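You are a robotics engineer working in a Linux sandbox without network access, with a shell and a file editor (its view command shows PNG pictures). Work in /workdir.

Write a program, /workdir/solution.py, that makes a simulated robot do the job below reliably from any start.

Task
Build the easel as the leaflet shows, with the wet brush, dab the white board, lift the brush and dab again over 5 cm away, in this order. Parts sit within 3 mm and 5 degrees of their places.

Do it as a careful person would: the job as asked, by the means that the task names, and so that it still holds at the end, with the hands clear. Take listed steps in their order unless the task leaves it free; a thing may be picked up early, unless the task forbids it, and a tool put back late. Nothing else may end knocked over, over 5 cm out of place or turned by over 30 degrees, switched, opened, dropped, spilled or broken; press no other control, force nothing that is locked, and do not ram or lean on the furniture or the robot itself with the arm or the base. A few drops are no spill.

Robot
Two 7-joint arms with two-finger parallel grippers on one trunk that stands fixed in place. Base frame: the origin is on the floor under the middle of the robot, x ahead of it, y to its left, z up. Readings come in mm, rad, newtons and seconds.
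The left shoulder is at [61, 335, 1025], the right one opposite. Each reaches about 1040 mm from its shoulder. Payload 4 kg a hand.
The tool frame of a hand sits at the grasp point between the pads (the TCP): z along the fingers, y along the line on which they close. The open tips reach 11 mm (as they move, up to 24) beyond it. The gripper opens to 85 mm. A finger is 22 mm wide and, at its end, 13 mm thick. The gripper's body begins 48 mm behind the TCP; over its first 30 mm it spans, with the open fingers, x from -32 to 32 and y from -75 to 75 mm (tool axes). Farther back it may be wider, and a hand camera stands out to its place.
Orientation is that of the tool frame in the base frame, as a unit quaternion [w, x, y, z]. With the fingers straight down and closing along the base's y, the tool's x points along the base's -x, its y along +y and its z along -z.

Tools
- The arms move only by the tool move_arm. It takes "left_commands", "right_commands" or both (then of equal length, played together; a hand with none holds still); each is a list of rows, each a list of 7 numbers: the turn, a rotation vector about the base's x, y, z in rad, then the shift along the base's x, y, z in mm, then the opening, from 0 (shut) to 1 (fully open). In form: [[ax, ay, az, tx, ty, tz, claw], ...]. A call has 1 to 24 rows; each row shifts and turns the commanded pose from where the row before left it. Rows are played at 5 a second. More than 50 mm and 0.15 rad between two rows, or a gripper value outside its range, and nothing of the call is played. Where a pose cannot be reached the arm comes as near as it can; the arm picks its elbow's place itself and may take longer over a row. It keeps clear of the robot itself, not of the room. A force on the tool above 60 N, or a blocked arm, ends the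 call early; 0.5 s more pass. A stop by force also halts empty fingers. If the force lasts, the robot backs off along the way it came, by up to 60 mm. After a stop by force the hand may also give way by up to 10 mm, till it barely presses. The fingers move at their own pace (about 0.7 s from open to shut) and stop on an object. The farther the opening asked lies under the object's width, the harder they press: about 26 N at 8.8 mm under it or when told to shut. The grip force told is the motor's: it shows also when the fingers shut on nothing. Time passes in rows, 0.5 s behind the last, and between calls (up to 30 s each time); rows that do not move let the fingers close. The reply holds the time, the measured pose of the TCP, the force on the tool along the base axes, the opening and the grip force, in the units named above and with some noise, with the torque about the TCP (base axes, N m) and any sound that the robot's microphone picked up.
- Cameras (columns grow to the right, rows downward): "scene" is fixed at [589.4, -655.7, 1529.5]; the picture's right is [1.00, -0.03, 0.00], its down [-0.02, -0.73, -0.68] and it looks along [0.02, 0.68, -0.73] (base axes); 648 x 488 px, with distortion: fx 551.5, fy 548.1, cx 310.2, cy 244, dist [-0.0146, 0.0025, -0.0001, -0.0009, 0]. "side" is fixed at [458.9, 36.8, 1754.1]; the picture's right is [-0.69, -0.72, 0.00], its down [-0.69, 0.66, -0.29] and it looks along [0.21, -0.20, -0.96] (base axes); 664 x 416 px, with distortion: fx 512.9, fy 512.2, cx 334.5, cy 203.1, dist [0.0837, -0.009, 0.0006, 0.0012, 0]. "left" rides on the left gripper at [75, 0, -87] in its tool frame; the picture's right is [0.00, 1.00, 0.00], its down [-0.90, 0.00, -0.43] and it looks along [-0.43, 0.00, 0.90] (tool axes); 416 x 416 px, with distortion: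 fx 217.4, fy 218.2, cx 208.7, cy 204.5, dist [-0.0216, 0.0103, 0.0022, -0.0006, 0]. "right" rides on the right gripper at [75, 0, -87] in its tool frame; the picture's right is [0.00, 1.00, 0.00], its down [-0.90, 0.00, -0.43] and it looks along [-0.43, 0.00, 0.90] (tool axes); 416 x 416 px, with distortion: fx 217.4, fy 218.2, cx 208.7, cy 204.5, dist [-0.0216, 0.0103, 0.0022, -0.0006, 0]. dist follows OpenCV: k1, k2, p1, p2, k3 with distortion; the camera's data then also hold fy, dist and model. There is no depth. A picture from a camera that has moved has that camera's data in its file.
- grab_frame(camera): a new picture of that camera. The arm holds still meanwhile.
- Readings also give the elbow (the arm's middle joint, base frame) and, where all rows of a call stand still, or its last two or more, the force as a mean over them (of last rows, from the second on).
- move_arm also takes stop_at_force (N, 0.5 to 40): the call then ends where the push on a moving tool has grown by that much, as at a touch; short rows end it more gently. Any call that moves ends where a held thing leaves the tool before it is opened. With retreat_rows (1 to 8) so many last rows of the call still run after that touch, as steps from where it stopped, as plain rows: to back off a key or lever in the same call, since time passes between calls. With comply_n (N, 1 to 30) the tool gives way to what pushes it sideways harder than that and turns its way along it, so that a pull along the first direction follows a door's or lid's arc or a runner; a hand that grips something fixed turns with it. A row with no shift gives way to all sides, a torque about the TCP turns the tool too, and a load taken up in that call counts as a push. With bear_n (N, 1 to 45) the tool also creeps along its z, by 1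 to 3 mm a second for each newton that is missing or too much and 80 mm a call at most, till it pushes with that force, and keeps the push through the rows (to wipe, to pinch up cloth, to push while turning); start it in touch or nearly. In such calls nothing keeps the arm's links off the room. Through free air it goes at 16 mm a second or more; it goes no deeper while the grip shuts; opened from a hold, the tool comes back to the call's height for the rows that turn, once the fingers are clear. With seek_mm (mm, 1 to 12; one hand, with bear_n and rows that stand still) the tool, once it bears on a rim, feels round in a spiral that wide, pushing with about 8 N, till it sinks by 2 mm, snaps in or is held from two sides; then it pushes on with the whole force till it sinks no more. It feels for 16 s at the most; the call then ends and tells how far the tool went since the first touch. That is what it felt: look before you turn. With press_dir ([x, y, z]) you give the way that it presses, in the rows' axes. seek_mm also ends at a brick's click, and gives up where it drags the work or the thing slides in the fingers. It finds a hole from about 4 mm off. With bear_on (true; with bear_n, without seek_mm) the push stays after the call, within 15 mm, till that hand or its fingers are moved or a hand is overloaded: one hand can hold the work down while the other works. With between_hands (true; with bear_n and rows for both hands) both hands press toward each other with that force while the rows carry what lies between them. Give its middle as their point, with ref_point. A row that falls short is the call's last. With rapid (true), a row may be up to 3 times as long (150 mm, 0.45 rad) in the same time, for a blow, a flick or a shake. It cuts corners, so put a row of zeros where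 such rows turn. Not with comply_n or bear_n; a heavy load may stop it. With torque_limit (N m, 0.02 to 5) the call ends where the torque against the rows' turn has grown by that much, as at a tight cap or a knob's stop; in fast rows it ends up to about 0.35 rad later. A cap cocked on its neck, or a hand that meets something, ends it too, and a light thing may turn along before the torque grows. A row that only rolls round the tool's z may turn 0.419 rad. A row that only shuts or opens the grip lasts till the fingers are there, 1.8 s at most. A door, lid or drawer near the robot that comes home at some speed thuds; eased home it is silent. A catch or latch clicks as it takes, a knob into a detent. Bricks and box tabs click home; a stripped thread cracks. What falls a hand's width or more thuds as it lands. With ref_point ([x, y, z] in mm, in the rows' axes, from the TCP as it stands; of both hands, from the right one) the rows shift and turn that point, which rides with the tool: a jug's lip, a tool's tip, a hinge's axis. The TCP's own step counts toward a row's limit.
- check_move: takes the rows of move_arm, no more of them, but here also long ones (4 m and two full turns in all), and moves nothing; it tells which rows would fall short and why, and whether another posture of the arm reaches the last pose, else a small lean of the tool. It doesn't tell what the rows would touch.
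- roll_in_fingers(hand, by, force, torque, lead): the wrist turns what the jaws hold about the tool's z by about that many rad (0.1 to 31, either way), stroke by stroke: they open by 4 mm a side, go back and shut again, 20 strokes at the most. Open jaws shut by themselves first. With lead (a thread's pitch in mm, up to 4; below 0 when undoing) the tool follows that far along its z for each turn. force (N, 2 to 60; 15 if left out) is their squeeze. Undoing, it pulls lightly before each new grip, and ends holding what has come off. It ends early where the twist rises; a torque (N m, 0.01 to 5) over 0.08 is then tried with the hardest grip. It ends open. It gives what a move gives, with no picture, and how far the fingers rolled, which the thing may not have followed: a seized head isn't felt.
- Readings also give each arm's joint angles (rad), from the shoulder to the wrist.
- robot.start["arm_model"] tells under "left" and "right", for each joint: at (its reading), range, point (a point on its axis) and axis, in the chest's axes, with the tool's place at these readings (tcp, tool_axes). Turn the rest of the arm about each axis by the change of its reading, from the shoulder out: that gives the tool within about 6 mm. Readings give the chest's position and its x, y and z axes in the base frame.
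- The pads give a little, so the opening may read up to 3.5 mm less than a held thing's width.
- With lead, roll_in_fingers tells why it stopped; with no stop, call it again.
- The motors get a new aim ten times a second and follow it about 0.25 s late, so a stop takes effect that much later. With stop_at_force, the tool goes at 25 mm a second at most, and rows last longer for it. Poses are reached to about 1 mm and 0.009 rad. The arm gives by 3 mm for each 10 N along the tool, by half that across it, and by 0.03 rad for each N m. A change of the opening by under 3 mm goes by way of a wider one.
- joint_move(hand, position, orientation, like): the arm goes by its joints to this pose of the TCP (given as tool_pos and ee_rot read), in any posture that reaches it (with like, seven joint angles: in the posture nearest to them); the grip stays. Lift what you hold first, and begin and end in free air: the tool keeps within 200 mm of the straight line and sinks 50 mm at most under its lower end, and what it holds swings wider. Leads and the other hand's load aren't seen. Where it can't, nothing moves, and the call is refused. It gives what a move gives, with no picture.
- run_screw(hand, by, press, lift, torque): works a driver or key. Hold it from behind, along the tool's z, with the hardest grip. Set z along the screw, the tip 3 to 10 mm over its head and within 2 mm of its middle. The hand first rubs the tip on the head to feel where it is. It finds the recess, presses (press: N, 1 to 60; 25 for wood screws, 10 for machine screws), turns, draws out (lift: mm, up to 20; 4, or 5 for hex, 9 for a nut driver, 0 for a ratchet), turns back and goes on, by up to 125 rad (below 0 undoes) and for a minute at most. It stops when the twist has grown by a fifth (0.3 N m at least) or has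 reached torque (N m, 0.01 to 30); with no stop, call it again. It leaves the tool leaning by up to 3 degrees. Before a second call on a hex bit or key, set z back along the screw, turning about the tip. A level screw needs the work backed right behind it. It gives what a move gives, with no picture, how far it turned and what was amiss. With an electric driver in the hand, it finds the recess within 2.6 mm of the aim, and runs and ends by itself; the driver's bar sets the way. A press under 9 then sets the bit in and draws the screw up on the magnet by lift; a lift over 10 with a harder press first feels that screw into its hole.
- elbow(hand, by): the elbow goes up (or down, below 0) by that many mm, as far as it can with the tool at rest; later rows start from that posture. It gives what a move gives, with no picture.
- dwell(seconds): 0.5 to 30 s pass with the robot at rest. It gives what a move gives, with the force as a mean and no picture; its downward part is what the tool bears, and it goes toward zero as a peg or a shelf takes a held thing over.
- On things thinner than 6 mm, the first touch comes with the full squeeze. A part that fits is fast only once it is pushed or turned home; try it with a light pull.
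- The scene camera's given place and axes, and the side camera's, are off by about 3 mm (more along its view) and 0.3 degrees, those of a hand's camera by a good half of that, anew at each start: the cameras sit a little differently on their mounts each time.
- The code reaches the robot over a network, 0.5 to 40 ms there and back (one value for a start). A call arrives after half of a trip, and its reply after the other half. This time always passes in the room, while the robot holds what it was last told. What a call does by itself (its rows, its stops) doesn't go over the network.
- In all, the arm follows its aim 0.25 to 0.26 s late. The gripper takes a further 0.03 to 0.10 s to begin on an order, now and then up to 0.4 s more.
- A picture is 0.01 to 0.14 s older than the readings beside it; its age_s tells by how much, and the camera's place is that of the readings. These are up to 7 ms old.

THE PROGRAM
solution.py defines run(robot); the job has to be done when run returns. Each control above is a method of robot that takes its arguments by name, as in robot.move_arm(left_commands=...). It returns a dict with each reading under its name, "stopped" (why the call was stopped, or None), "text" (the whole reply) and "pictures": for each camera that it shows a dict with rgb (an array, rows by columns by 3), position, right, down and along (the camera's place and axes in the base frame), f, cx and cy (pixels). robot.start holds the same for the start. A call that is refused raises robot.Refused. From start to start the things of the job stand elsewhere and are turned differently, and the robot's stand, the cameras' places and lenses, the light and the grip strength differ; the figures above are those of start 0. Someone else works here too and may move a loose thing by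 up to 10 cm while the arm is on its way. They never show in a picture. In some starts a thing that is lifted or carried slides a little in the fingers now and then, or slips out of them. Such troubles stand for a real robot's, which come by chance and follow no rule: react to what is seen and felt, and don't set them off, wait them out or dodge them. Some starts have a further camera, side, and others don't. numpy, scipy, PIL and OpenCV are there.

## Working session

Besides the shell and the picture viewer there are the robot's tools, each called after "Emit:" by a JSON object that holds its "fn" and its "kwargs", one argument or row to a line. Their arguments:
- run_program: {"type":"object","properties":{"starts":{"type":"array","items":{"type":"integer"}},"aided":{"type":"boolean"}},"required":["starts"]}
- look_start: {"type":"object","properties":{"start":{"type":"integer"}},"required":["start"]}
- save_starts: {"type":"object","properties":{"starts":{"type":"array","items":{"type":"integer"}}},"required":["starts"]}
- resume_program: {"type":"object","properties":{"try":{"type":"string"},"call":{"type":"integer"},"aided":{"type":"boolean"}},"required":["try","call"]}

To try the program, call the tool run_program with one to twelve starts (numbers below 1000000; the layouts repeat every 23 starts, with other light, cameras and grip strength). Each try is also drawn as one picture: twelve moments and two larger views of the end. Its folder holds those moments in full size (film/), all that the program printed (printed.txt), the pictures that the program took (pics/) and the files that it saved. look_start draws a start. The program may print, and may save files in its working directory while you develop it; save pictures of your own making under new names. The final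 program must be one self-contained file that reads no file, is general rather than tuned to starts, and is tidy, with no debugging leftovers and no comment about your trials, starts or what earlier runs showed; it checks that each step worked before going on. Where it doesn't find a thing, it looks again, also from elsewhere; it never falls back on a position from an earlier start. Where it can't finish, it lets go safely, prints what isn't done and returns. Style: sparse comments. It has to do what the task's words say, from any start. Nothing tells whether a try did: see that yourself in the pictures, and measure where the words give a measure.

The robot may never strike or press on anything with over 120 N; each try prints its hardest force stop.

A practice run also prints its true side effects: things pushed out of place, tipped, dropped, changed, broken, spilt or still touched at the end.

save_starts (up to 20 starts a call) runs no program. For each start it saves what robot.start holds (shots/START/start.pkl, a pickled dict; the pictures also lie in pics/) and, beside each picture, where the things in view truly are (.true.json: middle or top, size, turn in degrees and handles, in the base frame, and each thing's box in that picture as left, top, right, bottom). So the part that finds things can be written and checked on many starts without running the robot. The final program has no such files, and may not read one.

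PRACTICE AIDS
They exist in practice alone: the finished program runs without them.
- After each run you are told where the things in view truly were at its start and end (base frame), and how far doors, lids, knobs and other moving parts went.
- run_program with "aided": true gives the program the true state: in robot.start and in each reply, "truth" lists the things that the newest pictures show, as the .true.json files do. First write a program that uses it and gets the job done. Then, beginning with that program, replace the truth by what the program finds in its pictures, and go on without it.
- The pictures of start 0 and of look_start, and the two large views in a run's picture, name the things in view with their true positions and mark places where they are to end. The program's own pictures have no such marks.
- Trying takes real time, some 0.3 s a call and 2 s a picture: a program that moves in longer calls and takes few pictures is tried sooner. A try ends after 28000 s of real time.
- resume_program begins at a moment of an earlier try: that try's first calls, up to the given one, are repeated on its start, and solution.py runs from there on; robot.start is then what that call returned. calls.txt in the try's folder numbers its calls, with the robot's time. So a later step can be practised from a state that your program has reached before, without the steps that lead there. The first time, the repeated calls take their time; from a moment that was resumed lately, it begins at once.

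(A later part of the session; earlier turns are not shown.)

```bash
cd /workdir && cat src/a_head.py src/b_shapes.py src/c_sight.py
```

```text
"""Build the easel from the leaflet, then dab its board twice with the wet brush.

Things are found by fitting their shapes to the pictures; every move is tried on a model
of the arms and the table first. Units are mm and rad, and poses are 4 x 4 matrices.
"""
import itertools
from collections import namedtuple
from contextlib import suppress
from functools import partial

import cv2
import numpy as np
from scipy.ndimage import distance_transform_edt, grey_erosion, uniform_filter1d
from scipy.spatial import ConvexHull
from scipy.spatial.distance import cdist
from scipy.spatial.transform import Rotation

X, Y, Z = np.eye(3)
DEG = np.pi / 180


class Trouble(Exception):
    """A step did not work out."""


class NoWay(Trouble):
    """An arm cannot get where it was asked to; it has not moved."""


class Slipped(Trouble):
    """A held thing has left the fingers of an arm."""

    def __init__(self, arm, thing):
        super().__init__(f"the {thing.name} slipped out of the fingers")
        self.arm, self.thing = arm, thing


# ---------------------------------------------------------------- poses

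def unit(v):
    v = np.asarray(v, float)
    return v / np.maximum(np.linalg.norm(v, axis=-1, keepdims=True), 1e-9)


def wrap(angle):
    return (angle + np.pi) % (2 * np.pi) - np.pi


def pose(place=(0, 0, 0), axes=None):
    T = np.eye(4)
    T[:3, 3] = place
    if axes is not None:
        T[:3, :3] = axes
    return T


def shift(*v):
    return pose(np.ravel(v))


def turn(vector, about=(0, 0, 0)):
    R = Rotation.from_rotvec(vector).as_matrix()
    return pose(about - R @ about, R)


def flat(x, y, z, yaw):
    return shift(x, y, z) @ turn(Z * yaw)


def inv(T):
    return np.linalg.inv(T)


def apply(T, points):
    return np.asarray(points, float) @ T[:3, :3].T + T[:3, 3]


def yaw_of(T):
    return np.arctan2(T[1, 0], T[0, 0])


def rotvec(R):
    sine = (R[..., (2, 0, 1), (1, 2, 0)] - R[..., (1, 2, 0), (2, 0, 1)]) / 2
    angle = np.arctan2(np.linalg.norm(sine, axis=-1), (np.trace(R, axis1=-2, axis2=-1) - 1) / 2)
    if angle.max(initial=0) > 3.1:
        return Rotation.from_matrix(R.reshape(-1, 3, 3)).as_rotvec().reshape(R.shape[:-1])
    return sine / np.sinc(angle / np.pi)[..., None]


def gap(A, B):
    """Turn and shift, along the base's axes, that take A to B."""
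    spin = rotvec(B[..., :3, :3] @ np.swapaxes(A[..., :3, :3], -1, -2))
    return np.concatenate([spin, B[..., :3, 3] - A[..., :3, 3]], -1)


def distance(A, B):
    d = gap(A, B)
    return np.linalg.norm(d[3:]), np.linalg.norm(d[:3])


def line(A, B, step=20.0, swing=0.08):
    d = gap(A, B)
    n = int(max(1, np.ceil(np.linalg.norm(d[3:]) / step), np.ceil(np.linalg.norm(d[:3]) / swing)))
    return [pose(A[:3, 3] + d[3:] * t, turn(d[:3] * t)[:3, :3] @ A[:3, :3])
            for t in np.arange(1, n + 1) / n]


def tool(place, along, closing):
    z = unit(along)
    y = unit(closing - z * np.dot(closing, z))
    return pose(place, np.array([np.cross(y, z), y, z]).T)


def heading(azimuth, dip=0.0):
    return np.array([np.cos(azimuth) * np.cos(dip), np.sin(azimuth) * np.cos(dip), -np.sin(dip)])


# ---------------------------------------------------------------- shapes

def lattice(*axes):
    return np.array(list(itertools.product(*map(np.atleast_1d, axes))), float)


def box(x0, x1, y0, y1, z0, z1):
    return lattice((x0, x1), (y0, y1), (z0, z1))


def fence(x, y, z):
    return np.vstack([lattice((-x, x), np.linspace(-y, y, 6)[1:-1], z), lattice(np.linspace(-x, x, 6)[1:-1], (-y, y), z)])


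def plate(outline, thickness):
    """A convex (y, z) outline, given a thickness along x."""
    return np.array([(x, y, z) for x in (-thickness / 2, thickness / 2) for y, z in outline], float)


def rod(y0, r0, y1, r1):
    return np.array([(r * np.cos(a), y, r * np.sin(a)) for y, r in ((y0, r0), (y1, r1)) for a in np.arange(12) * np.pi / 6])


def frame(x0, x1, y0, y1, z):
    return np.array([(x0, y0, z), (x1, y0, z), (x1, y1, z), (x0, y1, z)], float)


def along_edge(a, b, spacing=3.0):
    n = max(1, int(np.linalg.norm(b - a) / spacing))
    return [np.r_[a + (b - a) * (i + 0.5) / n, unit(b - a)] for i in range(n)]


class Shape:
    """Convex solids and how they look.

    A tint is a mix of colours that drops across the outline, or across a loop drawn on the shape.
    A probe is a set of points, the shade expected there and a weight.
    """

    def __init__(self, tint, solids, probes, loop_tint=None, loops=()):
        self.corners, self.probes = np.vstack(solids), probes
        self.trust = 0.2 if tint == DULL else 1.0
        self.white = probes[0][1] == WHITE
        faces, edges = [], []
        for corners in solids:
            planes = ConvexHull(corners).equations
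            planes = planes[np.unique(planes.round(3) + 0.0, axis=0, return_index=True)[1]]
            faces.append(planes)
            on = np.abs(corners @ planes[:, :3].T + planes[:, 3]) < 1e-3
            for i, j in itertools.combinations(range(len(planes)), 2):
                ends = corners[on[:, i] & on[:, j]]
                if len(ends) > 1:
                    a = ends[np.linalg.norm(ends - ends[0], axis=1).argmax()]
                    b = ends[np.linalg.norm(ends - a, axis=1).argmax()]
                    edges += [np.r_[e, planes[i, :3], planes[j, :3]] for e in along_edge(a, b)]
        most = max(map(len, faces))
        self.planes = np.array([f[np.arange(most) % len(f)] for f in faces])
        low, high = (np.array([end(corners, 0) for corners in solids]) for end in (np.min, np.max))
        self.boxes = (low + high) / 2, (high - low) / 2
        edges = np.array(edges)
        cells = np.unique(np.floor(edges[:, :3] / 9), axis=0, return_index=True)[1]
        self.balls = np.c_[edges[cells, :3], np.full(len(cells), 3.0)]
        drawn = [np.r_[e, np.zeros(6), loop_tint] for loop in loops for a, b in zip(loop, np.roll(loop, -1, 0))
                 for e in along_edge(a, b)]
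        self.edges = np.array(drawn + [np.r_[e, tint] for e in edges if tint])
        self.centre = (self.corners.min(0) + self.corners.max(0)) / 2
        self.radius = np.linalg.norm(self.corners - self.centre, axis=1).max()

    def clearance(self, points):
        """How far at least the points are from the shape; below zero inside it."""
        heights = points @ self.planes[..., :3].reshape(-1, 3).T + self.planes[..., 3].ravel()
        heights = heights.reshape(points.shape[:-1] + self.planes.shape[:2]).max(-1)
        beyond = np.maximum(np.abs(points[..., None, :] - self.boxes[0]) - self.boxes[1], 0)
        return np.where(heights < 0, heights, np.maximum(heights, np.sqrt(np.einsum("...i,...i", beyond, beyond)))).min(-1)

    def depth(self, origin, rays):
        """How many ray lengths from the origin each ray first meets the shape."""
        height = self.planes[..., :3] @ origin + self.planes[..., 3]
        slope = np.tensordot(rays, self.planes[..., :3], (1, 2)) + 1e-12
        t = -height / slope
        enter = np.where(slope < 0, t, -np.inf).max(-1)
        leave = np.where(slope > 0, t, np.inf).min(-1)
        return np.where((enter < leave) & (enter > 0), enter, np.inf).min(-1)


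WHITE, DARK, BROWN, BLUE, TABLE = range(5)
COOL, BRIGHT, DIM, DULL = (-0.9, 0, 1.0), (0, 0.3, 0.4), (-0.9, -0.25, 0.4), (1.2, -1.2, -0.9)

# The foot's front, with the label, and a cheek's hook lie toward their own -y.
FOOT_TOP, SLOT_X, TENON, LEAN = 18.0, 45.0, 12.0, 15 * DEG
FOOT = Shape(None, [box(-75, 75, -65, 65, 0, FOOT_TOP)],
             [(fence(68, 58, FOOT_TOP), WHITE, 1), (lattice((-25, 0, 25), (-30, 0, 30), FOOT_TOP), WHITE, 0.5),
              (lattice((-66, 66), (-56, 56), 21), WHITE, -0.3), (lattice((-45, 45), (-15, 0, 15), FOOT_TOP), WHITE, -0.3),
              (fence(86, 76, 9), WHITE, -1)],
             BRIGHT, [frame(-75, 75, -65, 65, FOOT_TOP)]
             + [frame(x - 3, x + 3, -24.5, 24.5, FOOT_TOP)[::-1] for x in (-SLOT_X, SLOT_X)])
CHEEK_POINTS = [(-24, 0), (24, 0), (24, 12), (-24, 12), (-43, 12), (45, 12), (45, 82), (33, 82), (33, 72),
                (27.5, 72), (27.5, 80.5), (26, 82), (5.7, 82), (19.7, 162), (7.6, 162), (-25, 42.2), (-30.7, 43.8),
                (-27, 58.4), (-29.3, 63.8), (-38.9, 63.8), (-12.7, 60.2), (-16.7, 20.2), (32.1, 20.2),
                (-4.1, 64), (37, 64), (37, 26.5)]
CHEEK_PIECES = [(0, 1, 2, 3), (4, 5, 22, 21), (5, 6, 7, 8, 24, 25), (22, 5, 25, 23, 20), (23, 24, 8, 9),
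                (23, 9, 10, 11, 12), (20, 23, 12, 13, 14, 15), (4, 21, 20, 15), (4, 15, 16), (4, 16, 17, 18, 19)]
CHEEK = Shape(COOL, [plate([CHEEK_POINTS[i] for i in piece], 5) for piece in CHEEK_PIECES],
              [(np.array([(0, -32, 24), (0, -34, 48), (0, -10, 72), (0, 18, 72), (0, 40, 72), (0, -2, 96), (0, 4, 120),
                          (0, 10, 144)]), WHITE, 1), (np.array([(0, -26, 120), (0, 32, 120), (0, -18, 144)]), WHITE, -0.3)])
BAR = Shape(DIM, [box(-2.5, 2.5, -62, 62, 10, 30)]
            + [box(-2.5, 2.5, a, b, 0, 10) for a, b in ((-62, -48), (-42, 42), (48, 62))],
            [(lattice(0, np.linspace(-56, 56, 8), 26), DARK, 1)], (0, 0.6, 0.8), [frame(-2.5, 2.5, -62, 62, 30)])
BOARD = Shape(COOL, [box(-2, 2, -76, 76, 0, 203)],
              [(np.vstack([lattice(0, (-68, 68), (14, 34, 54, 110, 190)), lattice(0, (-40, 0, 40), 54)]), WHITE, 1.5),
               (lattice(0, (-85, 85), (14, 34, 54)), WHITE, -0.7)])
TRAY = Shape(DULL, [box(-60, 60, -70, 70, 0, 18)], [(fence(53, 63, 18), BROWN, 1), (fence(72, 82, 9), BROWN, -0.5)])
BLOCK = Shape(DULL, [box(-35, 35, -55, 55, 0, 50)],
              [(lattice((-29, -8), (-48, 0, 48), (15, 45)), BROWN, 1.5), (lattice(-55, (-50, 0, 50), 15), TABLE, 0.5)])
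TIP = 90.0
BRUSH = Shape(DIM, [rod(-90, 0.6, -84, 2.6), rod(-84, 2.6, -40, 4.7), rod(-40, 4.7, 15, 6), rod(15, 6, 42, 5.7), rod(42, 5.7, 80, 3.8),
                    rod(80, 3.8, TIP, 1)],
              [(lattice(0, np.arange(-72, 40, 12), 0), DARK, 1), (lattice(0, (70, 76, 82), 0), BLUE, 0.5),
               (lattice((-13, 13), (-72, -20, 20, 76), 0), DARK, -0.7), (lattice((-13, 13), 76, 0), BLUE, -0.5)])
REST = Shape(DULL, [box(-22, 22, -50, 50, 0, 6)]
             + [box(x - 4, x + 4, y - 4, y + 4, 6, 30) for x in (-11.5, 11.5) for y in (-42, 42)],
             [(lattice((-16, 16), (-42, -14, 14, 42), 6), BROWN, 0.7), (fence(36, 62, 0), TABLE, 0.3)])

# Places in the foot's frame, and the brush's on its rest. The bar's and the board's own x is their normal.
CHEEK_PLACES = [shift(x, 0, FOOT_TOP - TENON) for x in (SLOT_X, -SLOT_X)]
BAR_PLACES = [flat(0, 30.25, FOOT_TOP - TENON + 62, yaw) for yaw in (np.pi / 2, -np.pi / 2)]
BOARD_PLACE = shift(0, -27.85, FOOT_TOP - TENON + 43) @ turn(-X * LEAN) @ turn(Z * np.pi / 2)
BRUSH_PLACE = shift(Z * 28)
DAB_HEIGHT = 90.0


def dab_pose(across, off, azimuth, dip):
    """The brush in the foot's frame, with its tip that far off the board's face."""
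    spot = apply(BOARD_PLACE, (-2 - off, across, DAB_HEIGHT))
    return shift(spot) @ turn(Z * azimuth * DEG) @ turn(-X * dip * DEG) @ shift(-Y * TIP)


# A hold: the thing's pose in the tool frame, the width between the pads, the opening to come with,
# how unwelcome it is, how far the closing fingers turn the thing where it stands, and how far
# the fingers go on beyond the pose, feeling for the table.
Hold = namedtuple("Hold", "grip span opening cost twist press", defaults=[0.0, 0.0])


def pinch(y, z, azimuth, dip, side):
    """A grip on the two faces of a plate, at that spot and pointing that way (degrees)."""
    return inv(tool((0, y, z), heading(azimuth * DEG, dip * DEG), side * X))


def pinches(shape, thickness):
    """Holds on a plate from all round."""
    holds, pad = [], lattice((-7, 0, 7), 0, (8, 14, 20))
    for dip, aside in lattice(np.arange(0, 360, 20), np.linspace(-0.6, 0.6, 7) * shape.radius):
        along = heading(np.pi / 2, dip * DEG)
        spots = shape.centre + np.cross(X, along) * aside + along * np.arange(-shape.radius - 25, shape.radius, 4)[:, None]
        grips = [pinch(y, z, 90, dip, 1) for _, y, z in spots]
        firm = [grip for grip in grips if np.mean(shape.clearance(apply(inv(grip), pad)) < 0) > 0.7]
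        holds += [Hold(turn(Z * roll) @ grip, thickness, thickness + 14, 3 + np.linalg.norm(apply(grip, shape.centre)) / 50)
                  for grip in firm[:1] for roll in (0, np.pi)]
    return holds


def rim_holds(spots, faces=(X, -X)):
    """Holds for a thing that lies flat, each across a width: (middle, closing direction, width, cost).

    A leaning hand takes it with the corners of its pads.
    """
    return [Hold(shift(np.clip(lean / 3, -8, 8), 0, tip_reach(width) + 2) @ turn(Y * lean * DEG)
                 @ inv(tool(middle, face, side * np.array(closing))),
                 width, width + 14, cost + abs(lean) / 10, press=7)
            for middle, closing, width, cost in spots for face in faces for side in (1, -1)
            for lean in (0, 12, -12, 24, -24, 36, -36)]


def tip_reach(width):
    return 24 - 13 * (width / 85) ** 2


def cheek_holds():
    return [Hold(shift(Z * 6) @ pinch((z - 102) / 4, z, 90, dip, side), 5, 14, abs(dip - 45) / 30 + (z - 74) / 30)
            for dip, z, side in lattice((62, 53, 44, 35), (74, 88), (1, -1))]


def bar_holds():
    return [Hold(pinch(way * off, 39, way * 90, dip, side), 5, 16, (90 - dip) / 40 + abs(off) / 40)
            for (dip, off), way, side in itertools.product(
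                ((90, 0), (80, 0), (80, 12), (70, 12), (70, 22), (70, -15), (60, 22), (60, -15)), (1, -1), (1, -1))]


def board_holds():
    return [Hold(pinch(way * 79, z, -way * 90, dip, side), 4, min(85, 22 + 3.6 * twist),
                 (twist / 11) ** 2 + abs(z - 100) / 90 * (0.3 + twist / 10), way * twist * DEG)
            for (dip, z), twist, way, side in itertools.product(
                ((10, 110), (25, 100), (40, 100), (25, 150), (45, 160), (55, 195)), (0, 4, 8, 11, 14, 17, 20), (1, -1), (1, -1))]


def brush_holds():
    return [Hold(pinch(y, 7, 90, dip, side), 11, 30, abs(dip - 70) / 40 + (side > 0) + (y > 0))
            for dip, side, y in lattice((108, 90, 75, 60), (1, -1), (-8, 18))]


# How a thing is handled: its usual holds and those for when it has fallen, how far it is lifted out,
# how deep it sinks into its place, where it may wait above, the force that ends the descent, how it is
# set off and tilted on the way in, the offsets to try if it catches, from where the other hand watches
# (degrees aside, dip, distance) and how far off it may be let go (degrees, then mm, in its own axes).
Way = namedtuple("Way", "holds other_holds lift depth hovers force entry misses watch slack")
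UPRIGHT = heading(np.pi / 2, 12.5 * DEG)
CHEEK_WAY = Way(
    cheek_holds, lambda: pinches(CHEEK, 5) + rim_holds([((0, -0.2, 100), UPRIGHT, 18, 2), ((0, 4.3, 120), UPRIGHT, 16, 2.3),
                                                        ((0, 9.8, 145), UPRIGHT, 13.5, 2.6), ((0, 0, -1), Y, 48, 3),
                                                        ((0, 39, 47), Z, 70, 3)]),
    85, TENON, [(0, 0, 64), (0, 0, 45), (0, 0, 26)], 9, np.eye(4),
    [(1.4, 0), (-1.4, 0), (0, 1.4), (0, -1.4)], (55, 35, 220), (3.5, 9, 9, 3, 3, 3))
BAR_WAY = Way(
    bar_holds, lambda: pinches(BAR, 5) + rim_holds([((0, y, 15), Z, 30, 2) for y in (-28, 28)]),
    45, 20, [(0, 10, 58), (0, 2, 44), (0, 0, 32)], 3, shift(Y * 4) @ turn(X * 3 * DEG, BAR_PLACES[0][:3, 3] + Z * 10),
    [(1.2, 0), (-1.2, 0), (0, 1), (2.2, 0), (-2.2, 0)], (25, 35, 230), (3.5, 9, 9, 3, 3, 3))
BOARD_WAY = Way(
    board_holds, lambda: pinches(BOARD, 4),
    80, 21, [(0, -14, 55), (0, -12, 40), (0, -6, 34)], 4, shift(-Y * 1.5),
    [(0, -1.5), (0, 1), (0, 0)], (5, 52, 300), (1.2, 9, 9, 4, 1.3, 3.5))
BRUSH_WAY = Way(
    brush_holds, lambda: rim_holds([((0, y, 0), X, 11, 1) for y in (-8, 18)], [-Z]),
    40, 8, [(0, 0, 40), (0, 0, 25), (0, 25, 40)], 3, np.eye(4),
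    [(1.5, 0), (-1.5, 0)], (50, 30, 260), (5, 90, 5, 4, 10, 4))


class Thing:
    """A shape at a pose; while an arm holds it, the grip is its pose in the tool frame."""

    def __init__(self, name, shape, T, way=None):
        self.name, self.shape, self.T, self.way = name, shape, T, way
        self.holder = self.grip = self.home = self.place = None
        self.matches, self.lost = [], False

    def at(self, *point):
        return apply(self.T, np.ravel(point))

    def move(self, T):
        self.T = T
        if self.holder:
            self.grip = inv(self.holder.T) @ T

# ---------------------------------------------------------------- sight

WHITE_ON_TABLE = np.array([1.09, 1.17, 1.34])


def ramp(value, low, high):
    return np.clip((value - low) / (high - low), 0, 1)


def nudge(delta):
    return shift(delta[3:]) @ turn(delta[:3])


def sample(image, pixels):
    grid = pixels.reshape(len(pixels), -1, 2).astype(np.float32)
    values = cv2.remap(image, grid[..., 0], grid[..., 1], cv2.INTER_LINEAR, borderMode=cv2.BORDER_CONSTANT)
    return values.reshape(pixels.shape[:-1] + image.shape[2:])


class Camera:
    """What is known of a camera's error on its mount: a turn and a shift in its own axes."""

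    def __init__(self, degrees, mm):
        self.error = np.zeros(6)
        self.spread = np.repeat([degrees * DEG, mm], 3)
        self.table_colour = np.array([200.0, 183.0, 157.0])


class View:
    """One picture, with the hands as they stood. Colours are relative to the table's."""

    def __init__(self, picture, camera, world):
        axes = np.array([picture[name] for name in ("right", "down", "along")]).T
        self.given = pose(picture["position"], Rotation.from_matrix(axes).as_matrix())
        self.camera, self.world = camera, world
        self.K = np.array([[picture["f"], 0, picture["cx"]], [0, picture.get("fy", picture["f"]), picture["cy"]], [0, 0, 1.0]])
        self.dist = np.array(picture.get("dist", np.zeros(5)), float)
        self.hands = {arm: arm.T for arm in world.arms}
        rgb = np.asarray(picture["rgb"], np.float32)
        h, w = rgb.shape[:2]
        pixels = np.stack(np.meshgrid(np.arange(2, w, 4), np.arange(2, h, 4)), -1)
        rays = self.rays(pixels)
        covered = np.zeros(rays.shape[:2], bool)
        for arm in world.arms:
            centres, radii = arm.body()
            for centre, radius in zip(centres - self.T[:3, 3], radii):
                if centre @ centre > (radius + 6) ** 2:
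                    covered |= rays @ centre > np.sqrt(centre @ centre - radius ** 2)
        self.free = cv2.resize(1 - covered.astype(np.float32), (w, h))
        self.free[[0, 1, -2, -1]] = self.free[:, [0, 1, -2, -1]] = 0
        pixels, rays = pixels[~covered][::7], rays[~covered][::7]
        ground = self.on_level(rays, world.table)
        bare = (np.abs(ground[:, 0] - 740) < 190) & (np.abs(ground[:, 1]) < 500) & (rays[:, 2] < 0)
        bare &= np.isinf(self.depth(rays, world.things))
        if bare.sum() > 25:
            camera.table_colour = np.median(rgb[pixels[bare, 1], pixels[bare, 0]], 0)
        self.rgb = (rgb / camera.table_colour).astype(np.float32)
        self.burnt = ramp(rgb.min(-1), 245, 252)
        # In a bright picture, white has less room to stand out from the table.
        white = np.minimum(WHITE_ON_TABLE, 255 / camera.table_colour)
        self.contrast = np.clip((white[2] - white[0]) / (WHITE_ON_TABLE[2] - WHITE_ON_TABLE[0]), 0.35, 1)

    @property
    def T(self):
        return self.given @ nudge(self.camera.error)

    def rays(self, pixels):
        plane = cv2.undistortPoints(pixels.reshape(-1, 1, 2).astype(float), self.K, self.dist)[:, 0]
        return unit(np.c_[plane, np.ones(len(plane))] @ self.T[:3, :3].T).reshape(pixels.shape[:-1] + (3,))

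    def on_level(self, rays, z):
        return self.T[:3, 3] + rays * ((z - self.T[2, 3]) / np.minimum(rays[..., 2:], -1e-6))

    def project(self, points):
        p = apply(inv(self.T), points)
        depth = np.maximum(p[..., 2], 1e-3)
        x, y = np.clip(p[..., 0] / depth, -1.3, 1.3), np.clip(p[..., 1] / depth, -1.3, 1.3)
        r = x * x + y * y
        k1, k2, p1, p2, k3 = self.dist
        radial = 1 + r * (k1 + r * (k2 + r * k3))
        bent = [x * radial + 2 * p1 * x * y + p2 * (r + 2 * x * x), y * radial + p1 * (r + 2 * y * y) + 2 * p2 * x * y]
        return np.stack(bent, -1) * self.K[[0, 1], [0, 1]] + self.K[:2, 2]

    def place(self, thing):
        """Where the thing stood when the picture was taken."""
        return self.hands[thing.holder] @ thing.grip if thing.holder in self.hands else thing.T

    def depth(self, rays, things):
        depth = np.full(len(rays), np.inf)
        for thing in things:
            back = inv(self.place(thing))
            origin, local = apply(back, self.T[:3, 3]), rays @ back[:3, :3].T
            toward = thing.shape.centre - origin
            near = toward @ toward - (unit(local) @ toward) ** 2 < thing.shape.radius ** 2
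            depth[near] = np.minimum(depth[near], thing.shape.depth(origin, local[near]))
        return depth

    def sees(self, points, things):
        sight = points - self.T[:3, 3]
        clear = (1 - self.depth(sight, things)) * np.linalg.norm(sight, axis=1) < 2
        return clear & (sample(self.free, self.project(points)) > 0.9)

    def shades(self):
        """How white, dark, brown, blue and table-like each pixel is."""
        r, g, b = np.moveaxis(self.rgb, -1, 0)
        cool = (b - r) / (b + r + 0.05)
        blue = ramp(cool, 0.27, 0.38) * ramp(b - g, 0.25, 0.4)
        white = ramp(cool / self.contrast, 0.04, 0.1) * ramp(g, 0.6, 0.85) * (1 - blue)
        dark = (1 - ramp(r, 0.35, 0.65)) * ramp(cool, -0.06, 0.02) * (1 - blue)
        brown = (1 - ramp(cool, -0.06, -0.02)) * (1 - ramp(g, 0.7, 0.82))
        table = (1 - ramp(np.abs(cool), 0.05, 0.09)) * ramp(g, 0.7, 0.82) * (1 - np.maximum(white, self.burnt))
        return np.stack([white, dark, brown, blue, table], -1).astype(np.float32)

    def edges(self, thing, reach):
        """Find the thing's edges near where they are expected.

        Returns the expected points, how far each shifts across its edge in the picture per mm
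        that it moves, how many pixels out the edge was found, how sure that is, and how plain it should be.
        """
        T, eye = self.place(thing), self.T[:3, 3]
        edges = thing.shape.edges
        points = apply(T, edges[:, :3])
        tangent, first, second = (edges[:, i:i + 3] @ T[:3, :3].T for i in (3, 6, 9))
        sight = points - eye
        drawn = ~edges[:, 6:12].any(1)
        across = unit(np.cross(sight, tangent))
        across *= np.where(drawn, 1, np.sign(np.sum(across * (first + second), 1)))[:, None]
        keep = drawn | (np.sum(first * sight, 1) * np.sum(second * sight, 1) < 0)
        keep &= np.linalg.norm(np.cross(unit(sight), tangent), axis=1) > 0.25
        size = np.linalg.norm(sight, axis=1, keepdims=True) / self.K[0, 0]
        if keep.any():
            keep[keep] = self.sees((points + 0.3 * across)[keep], {thing, *self.world.things})
        for pixels in (1.0, 2.5):
            outside = np.isinf(self.depth((sight + across * size * pixels)[keep], [thing]))
            keep[keep] = (outside != drawn[keep]) | drawn.all()
        if not keep.any():
            return np.zeros((0, 3)), np.zeros((0, 3)), np.zeros(0), np.zeros(0), np.zeros(0)
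        alike = [other for other in self.world.things if other is not thing and other.shape.white and thing.shape.white]
        faint = np.isfinite(self.depth((sight + across * size * 2)[keep], alike))
        points, across, tangent = points[keep], across[keep], tangent[keep]
        behind = self.on_level(sight[keep], self.world.table)[:, 0]
        off_table = ~drawn[keep] & ((behind < self.world.edge + 5) | (behind > 960) | (sight[keep, 2] > 0))
        at = self.project(points)
        along = unit(self.project(points + tangent) - at)
        normal = along[:, ::-1] * (1, -1)
        gain = np.sum((self.project(points + across * 0.1) - at) * normal, 1, keepdims=True) * 10
        normal *= np.sign(gain)
        steps = np.arange(-reach - 1, reach + 1.01, 0.25)
        grid = at[:, None, None] + normal[:, None, None] * steps[:, None, None] + along[:, None, None] * np.arange(-1, 2)[:, None]
        profile = sample(self.rgb, grid).mean(2)
        change = profile[:, :-6] - profile[:, 6:]
        drop = np.sum(change * edges[keep, None, 12:], -1) / (self.contrast if thing.shape.white else 1)
        drop[off_table] = 0.5 * np.linalg.norm(change[off_table], axis=-1)
        drop[faint] = 1.5 * np.abs(change[faint, :, 1])
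        drop *= sample(self.free, grid[:, 3:-3, 1]) > 0.5
        steps = steps[3:-3]
        peak = (drop[:, 1:-1] >= drop[:, :-2]) & (drop[:, 1:-1] > drop[:, 2:])
        score = peak * np.sqrt(np.maximum(drop[:, 1:-1], 0)) * np.exp(-0.5 * (steps[1:-1] / reach) ** 2)
        best, rows = score.argmax(1) + 1, np.arange(len(at))
        height = drop[rows, best] * (score.max(1) > 0)
        share = np.maximum(0, drop - 0.6 * height[:, None]) * (np.abs(steps - steps[best, None]) < 1.3) + 1e-9
        plain = np.where(faint, 0.3, np.where(off_table, 0.6, 1.0))
        return points, across * np.abs(gain), share @ steps / share.sum(1) * (height > 0), ramp(height, 0.04, 0.16) * plain, plain


def fit(groups, views, freedom, cameras=(), reaches=(6, 4, 3, 2, 2)):
    """Move rigid groups of things, and the cameras named, till their edges match the pictures.

    The freedom is how far a group may be off: turns, then shifts, along its first thing's axes.
    Each thing is left with its matches: for each view, how many edge points fit and how many were in sight.
    """
    items = [group[0] for group in groups] + list(cameras)
    spread = np.concatenate([freedom] * len(groups) + [camera.spread for camera in cameras])
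    state = np.concatenate([np.zeros(6 * len(groups))] + [camera.error for camera in cameras])
    for reach in reaches:
        H, b = np.diag(spread ** -2.0), -state / spread ** 2
        for group in groups:
            for thing in group:
                thing.matches = []
                for view in views:
                    points, gain, offset, sure, plain = view.edges(thing, reach)
                    J = np.zeros((len(points), len(state)))
                    for item, T, sign in ((group[0], view.place(group[0]), 1), (view.camera, view.T, -1)):
                        if item in items:
                            k = 6 * items.index(item)
                            J[:, k:k + 6] = sign * np.c_[np.cross(points - T[:3, 3], gain) @ T[:3, :3], gain @ T[:3, :3]]
                    # Glare and blur move all of a thing's edges out or in alike.
                    glare = np.clip(np.median(np.r_[offset[sure > 0.5], 0]), -0.4, 0.9) * (reach < 4)
                    weight = sure * thing.shape.trust / (1 + ((offset - glare) / (0.3 * reach)) ** 2) / (0.5 * reach) ** 2
                    total, pull = weight.sum() + 6, J.T @ weight
                    H += J.T @ (J * weight[:, None]) - np.outer(pull, pull) / total
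                    b += J.T @ (offset * weight) - pull * (offset @ weight) / total
                    thing.matches.append((float(np.sum(sure * (np.abs(offset - glare) < 0.5 * reach))), plain.sum()))
        step = np.linalg.solve(H, b).reshape(-1, 6)
        state += step.ravel()
        for group, delta in zip(groups, step):
            carry(group, group[0].T @ nudge(delta))
        for camera, delta in zip(cameras, step[len(groups):]):
            camera.error = camera.error + delta
    return min(match(group) for group in groups)


def match(group):
    found, expected = sum(np.sum(thing.matches, 0) * np.sqrt(thing.shape.trust) for thing in group)
    return found / max(expected, 20)


def carry(group, T):
    """Put the first of the group at that pose; the others go with it."""
    change = T @ inv(group[0].T)
    for thing in group:
        thing.move(change @ thing.T)
```

```bash
cd /workdir && cat src/d_arm.py src/e_drive.py
```

```text
# ---------------------------------------------------------------- arms

LENS = pose((75, 0, -87), np.array([[0, 1, 0], [-0.9026, 0, -0.4305], [-0.4305, 0, 0.9026]]).T)
BACK = shift(0, 0, -60)
LINK, TRUNK_FRONT, TRUNK_TOP = 56.0, 130.0, 1100.0
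WAYS_OUT = unit([(0, 0, 1), (-0.6, 0, 1), (-1, 0, 0.6), (-1, 0, 0), (1, 0, 0), (1, 0, 1)]
                + [(x, y, z) for y in (-1, 1) for x, z in ((0, 0), (0, 1), (-1, 1), (1, 0.3))])
HALF_WAYS = np.array([(1, 0, 0, 0, 0, 0, 0), (0, 1, 1, 1, 1, 1, 1), (1, 1, 1, 1, 0, 0, 0), (0, 0, 0, 0, 1, 1, 1)])
SEEDS = [[0, 0.8, 0, 1.2, a, b, c] for a, b in ((0, 0.9), (0, -0.7), (1.3, 1), (-1.3, 1)) for c in (-1.7, 1.7)]
WRIST_BALLS = np.array([[0, 0, -66, 23], [0, 20, -86, 29], [0, -20, -86, 29], [0, 0, -118, 41],
                        [0, 0, -155, 41], [0, 0, -195, 41], [0, 0, -235, 43], [0, 0, -275, 47],
                        [-44, 10, -92, 17], [-44, -10, -92, 17], [-44, 0, -114, 21],
                        [50, 0, -117, 13], [82, 0, -101, 24],
                        [60, 0, -158, 26], [60, 26, -158, 26], [60, -26, -158, 26]], float)


def hand_balls(width):
    """The gripper as balls (x, y, z, radius) in the tool frame; the first twelve are the pads."""
    half, tip = width / 2, tip_reach(width)
    pads = [[x, half + 7, tip - z, 7] for z in (6.5, 18, 30) for x in (-5, 5)]
    links = [[-4, half + 23, tip - 49, 11], [4, half + 23, tip - 49, 11], [0, half / 2 + 46, tip / 2 - 47, 10], [-7, half + 9, tip - 46, 10], [7, half + 9, tip - 46, 10],
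             [-9, half / 2 + 11, -46, 11], [9, half / 2 + 11, -46, 11],
             [0, 69, -44, 12], [0, 67, -64, 12], [0, 63, -84, 14]]
    both = [[x, s * y, z, r] for x, y, z, r in pads + links for s in (1, -1)]
    return np.vstack([both, WRIST_BALLS])


class Chain:
    """Kinematics of one arm, for many postures at once."""

    def __init__(self, start, side):
        model = start["arm_model"][side]
        chest = pose(start["chest position"], np.array(start["chest axes"]).T)
        self.zero = np.array(model["at"])
        self.low, self.high = np.array(model["range"]).T
        self.points = apply(chest, model["point"])
        self.axes = unit(np.array(model["axis"]) @ chest[:3, :3].T)
        self.tool = chest @ pose(model["tcp"], Rotation.from_matrix(np.array(model["tool_axes"]).T).as_matrix())
        self.twists = np.zeros((7, 4, 4))
        for twist, axis, point in zip(self.twists, self.axes, self.points):
            twist[:3, :3], twist[:3, 3] = np.cross(np.eye(3), axis), np.cross(point, axis)
        self.shoulder = self.points[1]

    def forward(self, q):
        angle = (q - self.zero)[..., None, None]
        T = np.eye(4) + np.sin(angle) * self.twists + (1 - np.cos(angle)) * (self.twists @ self.twists)
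        for i in range(1, 7):
            T[..., i, :, :] = T[..., i - 1, :, :] @ T[..., i, :, :]
        points = (T[..., :3, :3] @ self.points[..., None])[..., 0] + T[..., :3, 3]
        axes = (T[..., :3, :3] @ self.axes[..., None])[..., 0]
        return T[..., 6, :, :] @ self.tool, points, axes

    def jacobian(self, q):
        T, points, axes = self.forward(q)
        J = np.concatenate([axes, np.cross(axes, T[..., None, :3, 3] - points) / 300], -1)
        return T, np.swapaxes(J, -1, -2)

    def step(self, q, goal, pull=0.0, damping=1e-4):
        T, J = self.jacobian(q)
        error = gap(T, goal) / (1, 1, 1, 300, 300, 300)
        pull = (pull + np.zeros_like(q))[..., None]
        Jt = np.swapaxes(J, -1, -2)
        move = (pull + Jt @ np.linalg.solve(J @ Jt + damping * np.eye(6), error[..., None] - J @ pull))[..., 0]
        move *= np.minimum(1, 0.5 / (np.abs(move).max(-1, keepdims=True) + 1e-9))
        return np.clip(q + move, self.low, self.high), np.linalg.norm(error, axis=-1)

    def room(self, q):
        return np.minimum(q - self.low, self.high - q)

    def strain(self, q):
        """Zero for an easy posture; grows near joint limits and singularities, with a low elbow or a wound-up wrist."""
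        room = self.room(q)
        J = self.jacobian(q)[1]
        weakest = np.linalg.svd(J, compute_uv=False)[..., -1]
        elbow = self.forward(q)[1][..., 3, 2] - self.shoulder[2]
        return (np.sum(np.maximum(0, 1 - room / 0.5) ** 2, -1) * 3
                + np.maximum(0, 1 - weakest / 0.25) ** 2 * 3 + np.maximum(0, 1 - elbow / 200) ** 2
                + 1.5 * ramp(q[..., 1], 0.2, -0.1) + ramp(np.abs(q[..., 4]), 1.7, 2.5))

    def solve(self, goals, near=None, seeds=SEEDS):
        """An elbow-up posture for each goal and its strain, infinite where there is none."""
        goals = np.array(goals)[:, None]
        q = np.tile(seeds if near is None else seeds + [near], (len(goals), 1, 1))
        for i in range(36):
            cramp = np.sign(q - (self.low + self.high) / 2) * np.maximum(0, 0.4 - self.room(q))
            pull = -0.3 * (q * (0, 0, 1, 0, 0.05, 0, 0) + cramp)
            q, error = self.step(q, goals, pull * (i < 30), 1e-2 if i < 12 else 1e-4)
        cost = np.where(error < 2e-3, self.strain(q) + 0.1 * np.abs(q[..., 4]) + 0.2 * np.abs(q[..., 2]), np.inf)
        if near is not None:
            cost += 0.05 * np.sum((q - near)[..., [0, 2, 4]] ** 2, -1)
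        best = cost.argmin(1)
        return q[np.arange(len(q)), best], cost.min(1)

    def advance(self, q, goal):
        """The posture in which the controller reaches a nearby goal, and whether it does."""
        before = q
        for _ in range(3):
            q, error = self.step(q, goal)
        cornered = self.room(q) < np.minimum(self.room(before) - 1e-3, 0.08)
        return q, (error < 3e-3) & ~cornered.any(-1) & (np.abs(q - before).max(-1) < 0.45)

    def follow(self, q, path):
        """Postures that the controller passes on a path, or None if it would fall short."""
        postures = []
        for goal in path:
            q, reached = self.advance(q, goal)
            if not reached:
                return None
            postures.append(q)
        return np.array(postures)

    def fan(self, q):
        """Postures along each way out, once with the tool kept level and once with it free to tilt."""
        ways = np.tile(np.c_[0 * WAYS_OUT, WAYS_OUT * 20 / 300], (2, 1))[..., None]
        weights = np.repeat([[1, 1, 1, 1, 1, 1], [0.03, 0.03, 0.03, 1, 1, 1]], len(WAYS_OUT), 0)[..., None]
        postures = [np.tile(q, (len(ways), 1))]
        for _ in range(12):
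            J = self.jacobian(postures[-1])[1] * weights
            Jt = np.swapaxes(J, -1, -2)
            postures.append(postures[-1] + (Jt @ np.linalg.solve(J @ Jt + 2e-3 * np.eye(6), ways))[..., 0])
        return np.array(postures[1:])

    def balls(self, q, hand):
        T, points, _ = self.forward(q)
        links = [points[..., a, :] + (points[..., b, :] - points[..., a, :]) * t
                 for a, b, ts in ((1, 3, (0.3, 0.5, 0.7, 0.85)), (3, 5, np.linspace(0, 1, 7))) for t in ts]
        centres = np.concatenate([hand[:, :3] @ np.swapaxes(T[..., :3, :3], -1, -2) + T[..., None, :3, 3],
                                  np.stack(links, -2)], -2)
        return centres, np.r_[hand[:, 3], np.full(len(links), LINK)]


class Arm:
    def __init__(self, robot, side, world):
        self.robot, self.side, self.world = robot, side, world
        self.chain = Chain(robot.start, side)
        self.other = self.load = None
        self.opening = 85.0
        self.read(robot.start)
        self.aim = self.T

    def read(self, reply):
        get = lambda name: reply[f"{self.side}_{name}"]
        self.T = pose(get("tool_pos"), Rotation.from_quat(np.roll(get("ee_rot"), -1)).as_matrix())
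        self.q, self.force, self.width = np.array(get("joint angles")), np.array(get("force")), get("gripper_width")
        if self.load:
            self.load.T = self.T @ self.load.grip

    def call(self, name, **arguments):
        reply = getattr(self.robot, name)(**arguments)
        self.read(reply)
        self.other.read(reply)
        self.aim = self.T
        for arm in (self, self.other):
            if arm.load and arm.width < 1.5:
                arm.load.lost = True
                raise Slipped(arm, arm.unload())
        return reply

    def rows(self, path):
        poses = np.array([self.aim] + list(path))
        return np.c_[gap(poses[:-1], poses[1:]), np.full(len(path), self.opening / 85)].tolist()

    def play(self, path, settle=1, **options):
        """Run through the poses; returns why the arm stopped early, if it did."""
        path = [T for A, B in zip([self.aim, *path], path) for T in line(A, B, 48, 0.145)]
        rows = self.rows(path + path[-1:] * settle)
        for i in range(0, len(rows), 24):
            reply = self.call("move_arm", **{f"{self.side}_commands": rows[i:i + 24]}, **options)
            if reply["stopped"]:
                return reply["stopped"]
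            if i + 24 < len(path) and distance(self.T, path[i + 23])[0] > 25:
                return None
        # A small miss is mostly the motors' scatter, so only part of it is made up for.
        miss = gap(path[-1], self.T)
        if np.linalg.norm(miss[3:]) < 1.6 and np.linalg.norm(miss[:3]) < 0.02 and "bear_n" not in options:
            self.aim = shift(-0.6 * miss[3:]) @ self.T
        return None

    def move(self, goal, step=20.0, **options):
        return self.play(line(self.aim, goal, step), **options)

    def set_opening(self, width):
        self.opening = width
        self.play([self.aim], settle=0)

    def take_up(self, thing, grip):
        """Note that the shut fingers hold the thing; they have drawn it into their middle plane."""
        self.load, thing.holder = thing, self
        thing.grip = shift((apply(inv(self.T), thing.T[:3, 3]) - grip[:3, 3]) * (1, 0, 1)) @ grip
        thing.T = self.T @ thing.grip

    def unload(self):
        thing, self.load = self.load, None
        thing.holder = thing.grip = None
        return thing

    def body(self):
        centres, radii = self.chain.balls(self.q, hand_balls(self.width))
        return apply(self.T @ inv(self.chain.forward(self.q)[0]), centres), radii

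    def balls(self, q=None):
        hand = hand_balls(self.width if self.load else self.opening)
        if self.load:
            balls = self.load.shape.balls
            hand = np.vstack([hand, np.c_[apply(self.load.grip, balls[:, :3]), balls[:, 3]]])
        return self.chain.balls(self.q if q is None else q, hand)

    def clearance(self, q):
        """The least distance from the arm to the room, the trunk and the other arm, for each posture."""
        centres, radii = self.balls(q)
        room = self.world.clearance(centres)
        trunk = np.maximum(centres[..., 0] - TRUNK_FRONT, centres[..., 2] - TRUNK_TOP)
        room = np.minimum(room, np.where(radii < LINK, trunk, np.inf))
        theirs, sizes = self.other.balls()
        apart = (cdist(centres.reshape(-1, 3), theirs) - sizes).min(-1).reshape(room.shape)
        return (np.minimum(room, apart - 15) - radii).min(-1)

    def passable(self, q, stops, width, thing, at=None, ignore=()):
        """The posture after the bare hand has gone straight through the stops, or None if it cannot.

        The thing is taken to be at the pose given, or else out of the way.
        """
        for start, stop in zip(stops, stops[1:]):
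            postures = None if q is None else self.chain.follow(q, line(start, stop, 10))
            if postures is None:
                return None
            centres, radii = self.chain.balls(postures, hand_balls(width))
            room = np.minimum(self.world.clearance(centres, self.world.things, low=True),
                              self.world.nearest(centres, (thing, *ignore)) - 4 * (radii > 15))
            if at is not None:
                room = np.minimum(room, thing.shape.clearance(apply(inv(at), centres)))
            q = postures[-1] if (room - radii).min() > 1 else None
        return q

    def serves(self, q, thing, grip, target):
        """Whether the arm, holding the thing so, can lower it to the target and then draw back."""
        put = target @ inv(grip)
        span = 16 if abs(grip[1, 0]) > 0.9 else 40
        return (self.passable(q, [put, put @ BACK], span, thing, target) is not None
                and self.passable(q, [put, shift(target[:3, 2] * 40) @ put], span - 11, thing) is not None)

    def ways_out(self, T, q, free):
        """Free paths away from a pose, and the postures at their ends."""
        chain = self.chain
        postures = chain.fan(q)
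        paths = chain.forward(postures)[0]
        paths[..., :3, 3] += (T - chain.forward(q)[0])[:3, 3]
        easy = (chain.strain(postures) < chain.strain(q) + 1) & (chain.room(postures) > np.minimum(chain.room(q) - 0.01, 0.15)).all(-1)
        good = np.logical_and.accumulate(free(postures) & easy)
        ends = [(k, i) for k in (1, 3, 6, 11) for i in np.flatnonzero(good[k])]
        return [[]] + [list(paths[:k + 1, i]) for k, i in ends], np.array([q] + [postures[end] for end in ends])

    def effort(self, postures):
        """The length of each path in rows; carrying a thing high up or off the table counts more."""
        poses = self.chain.forward(postures)[0]
        rows = row_counts(poses) + np.abs(np.diff(postures, axis=-2)).max(-1) * 3
        if self.load:
            x, _, z = np.moveaxis((poses @ np.r_[apply(self.load.grip, self.load.shape.centre), 1])[..., :3], -1, 0)
            risk = 3 * ramp(self.world.edge - x, -50, 10) + ramp(z - self.world.table, 120, 400)
            rows *= 1 + (risk[..., 1:] + risk[..., :-1]) / 2
        return rows.sum(-1)

    def routes(self, goal, q_goal, free):
        """Paths to try, best first: the straight one, then ways out of both ends joined by a sweep of the joints."""
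        yield line(self.T, goal, 35, 0.12)
        (ups, starts), (downs, ends) = self.ways_out(self.T, self.q, free), self.ways_out(goal, q_goal, free)
        pairs = lattice(np.arange(len(ups)), np.arange(len(downs))).astype(int)
        for shares, thinning in (([0.5], 1 + len(pairs) // 4000), (HALF_WAYS, 1 + len(pairs) // 500)):
            up, down = np.tile(pairs[::thinning], (len(shares), 1)).T
            qa, qb = starts[up], ends[down]
            middle = qa + (qb - qa) * np.repeat(np.reshape(shares, (len(shares), -1)), len(qa) // len(shares), 0)
            knots = np.stack([0 * qa + self.q, qa, (qa + middle) / 2, middle, (middle + qb) / 2, qb, 0 * qb + q_goal], 1)
            order = np.argsort(self.effort(knots))
            for batch in np.array_split(order, 1 + len(order) // 50):
                for knot in (3, 2, 4):
                    batch = batch[free(knots[batch, knot])]
                for i in batch:
                    postures = np.vstack([np.linspace(qa[i], middle[i], 120), np.linspace(middle[i], qb[i], 120)])
                    if free(postures[::8]).all():
                        sweep = self.chain.forward(postures)[0]
                        length = np.cumsum(row_counts(sweep))
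                        picks = np.searchsorted(length, np.linspace(0, length[-1], int(length[-1]) + 2)[1:-1])
                        yield ups[up[i]] + list(sweep[1:][picks]) + downs[down[i]][::-1] + [goal]

    def free_test(self, q_goal, margin, sag):
        """A test for postures on the way; near the two ends it asks for little more room than there is.

        A held thing is given room to sag by that much, should it slide in the fingers.
        """
        def room(q):
            if not sag:
                return self.clearance(q)[..., None]
            T = self.chain.forward(q)[0] @ self.load.grip
            sagged = self.load.shape.balls[::2, :3] @ np.swapaxes(T[..., :3, :3], -1, -2) + T[..., None, :3, 3] - Z * sag
            return np.stack([self.clearance(q), self.world.clearance(sagged, low=True).min(-1) + 14], -1)

        def free(q, slack=0.0):
            away = np.linalg.norm(self.chain.forward(q)[0][..., None, :3, 3] - places, axis=-1)
            need = np.minimum(max(margin, 16), (at_ends + 0.07 * away[..., None]).min(-2))
            return (room(q) >= need - slack * np.abs(need)).all(-1)

        ends = np.array([self.q, q_goal])
        places, at_ends = self.chain.forward(ends)[0][:, :3, 3], np.minimum(0.7 * room(ends), room(ends)) - 0.5
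        return free

    def route(self, goal, q_goal, margin, sag):
        """A free path to the goal and the posture at its end, or None."""
        free, best = self.free_test(q_goal, margin, sag), None
        for path in itertools.islice(self.routes(goal, q_goal, free), 30):
            q = self.chain.follow(self.q, path)
            if q is None or not free(q, 0.25).all() or not free(np.linspace(np.vstack([self.q, q[:-1]]), q, 5)[1:-1], 0.25).all():
                continue
            excess = float(self.chain.strain(q[-1]) - self.chain.strain(q_goal))
            if best is None or excess < best[0]:
                best = excess, path, q[-1]
            if excess < 0.25:
                break
        return best and best[1:]

    def raise_elbow(self):
        q = self.chain.solve([self.T], self.q)[0][0]
        height = self.chain.forward(np.array([self.q, q]))[1][:, 3, 2]
        if height[1] - height[0] > 30 and self.clearance(self.q) > 15:
            self.call("elbow", hand=self.side, by=float(height[1] - height[0]))

    def unwind(self):
        """Rise well clear of the table and let the joints take an easy posture there."""
        paths, ends = self.ways_out(self.T, self.q, self.free_test(self.q, 12, 0))
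        places = self.chain.forward(ends)[0][:, :3, 3]
        path = paths[np.argmax(np.minimum(places[:, 2], self.world.table + 380) + self.clearance(ends) - 20 * self.chain.strain(ends))]
        if path:
            self.play(path)
        handy = np.array([560, 0.9 * self.chain.shoulder[1], self.world.table + 330])
        goals = [pose(handy, self.T[:3, :3]) if self.load else tool(handy, -Z, -Y), self.T]
        for goal, q, strain in zip(goals, *self.chain.solve(goals)):
            if self.T[2, 3] > self.world.table + 270 and np.isfinite(strain) and self.clearance(q) > 40:
                with suppress(self.robot.Refused):
                    self.call("joint_move", hand=self.side, position=goal[:3, 3].tolist(), like=q.tolist(),
                              orientation=np.roll(Rotation.from_matrix(goal[:3, :3]).as_quat(), 1).tolist())
                    return

    def plan(self, goals, costs, margin, check):
        """A goal's index and a path to it; the easiest postures come first, then those with the wrist set as it is."""
        easiest, kept = self.chain.solve(goals, self.q), self.chain.solve(goals, self.q, [])
        kept[1][np.abs(kept[0] - easiest[0]).max(1) < 1] = np.inf
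        for q, strain in (easiest, kept):
            total = strain + costs
            fine = (i for i in np.argsort(total)
                    if total[i] < 50 and self.clearance(q[i]) >= margin and (not check or check(i, q[i])))
            for i in itertools.islice(fine, 8):
                found = (self.load and self.route(goals[i], q[i], margin, 45)) or self.route(goals[i], q[i], margin, 0)
                if found and (not check or check(i, found[1])):
                    return i, found[0]
        raise NoWay(f"the {self.side} arm finds no way")

    def travel(self, goals, costs=0.0, margin=12, check=None):
        """Go to the easiest of the goals that can be reached (and passes the check); returns its index."""
        costs = costs + np.zeros(len(goals))
        for _ in range(3):
            self.raise_elbow()
            i, path = self.plan(goals, costs, margin, check)
            if self.play(path) or (2 < distance(self.T, goals[i])[0] < 15 and self.move(goals[i], stop_at_force=10)):
                raise Trouble(f"the {self.side} arm met something on its way")
            if distance(self.T, goals[i])[0] < 6:
                return i
            costs[i] += 2
        raise Trouble(f"the {self.side} arm keeps falling short")


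def row_counts(poses):
    steps = gap(poses[..., :-1, :, :], poses[..., 1:, :, :])
    return np.maximum(np.linalg.norm(steps[..., :3], axis=-1) / 0.11, np.linalg.norm(steps[..., 3:], axis=-1) / 32)


def viewpoint(target, reach, azimuth, dip, roll=0.0, above=0.3):
    """The tool pose from which the hand camera sees the target clear of the fingers."""
    along = heading(azimuth, dip)
    right = heading(azimuth - np.pi / 2)
    camera = pose(target - along * reach, np.array([right, np.cross(along, right), along]).T)
    return camera @ turn(Z * roll) @ turn(-X * above) @ inv(LENS)
```

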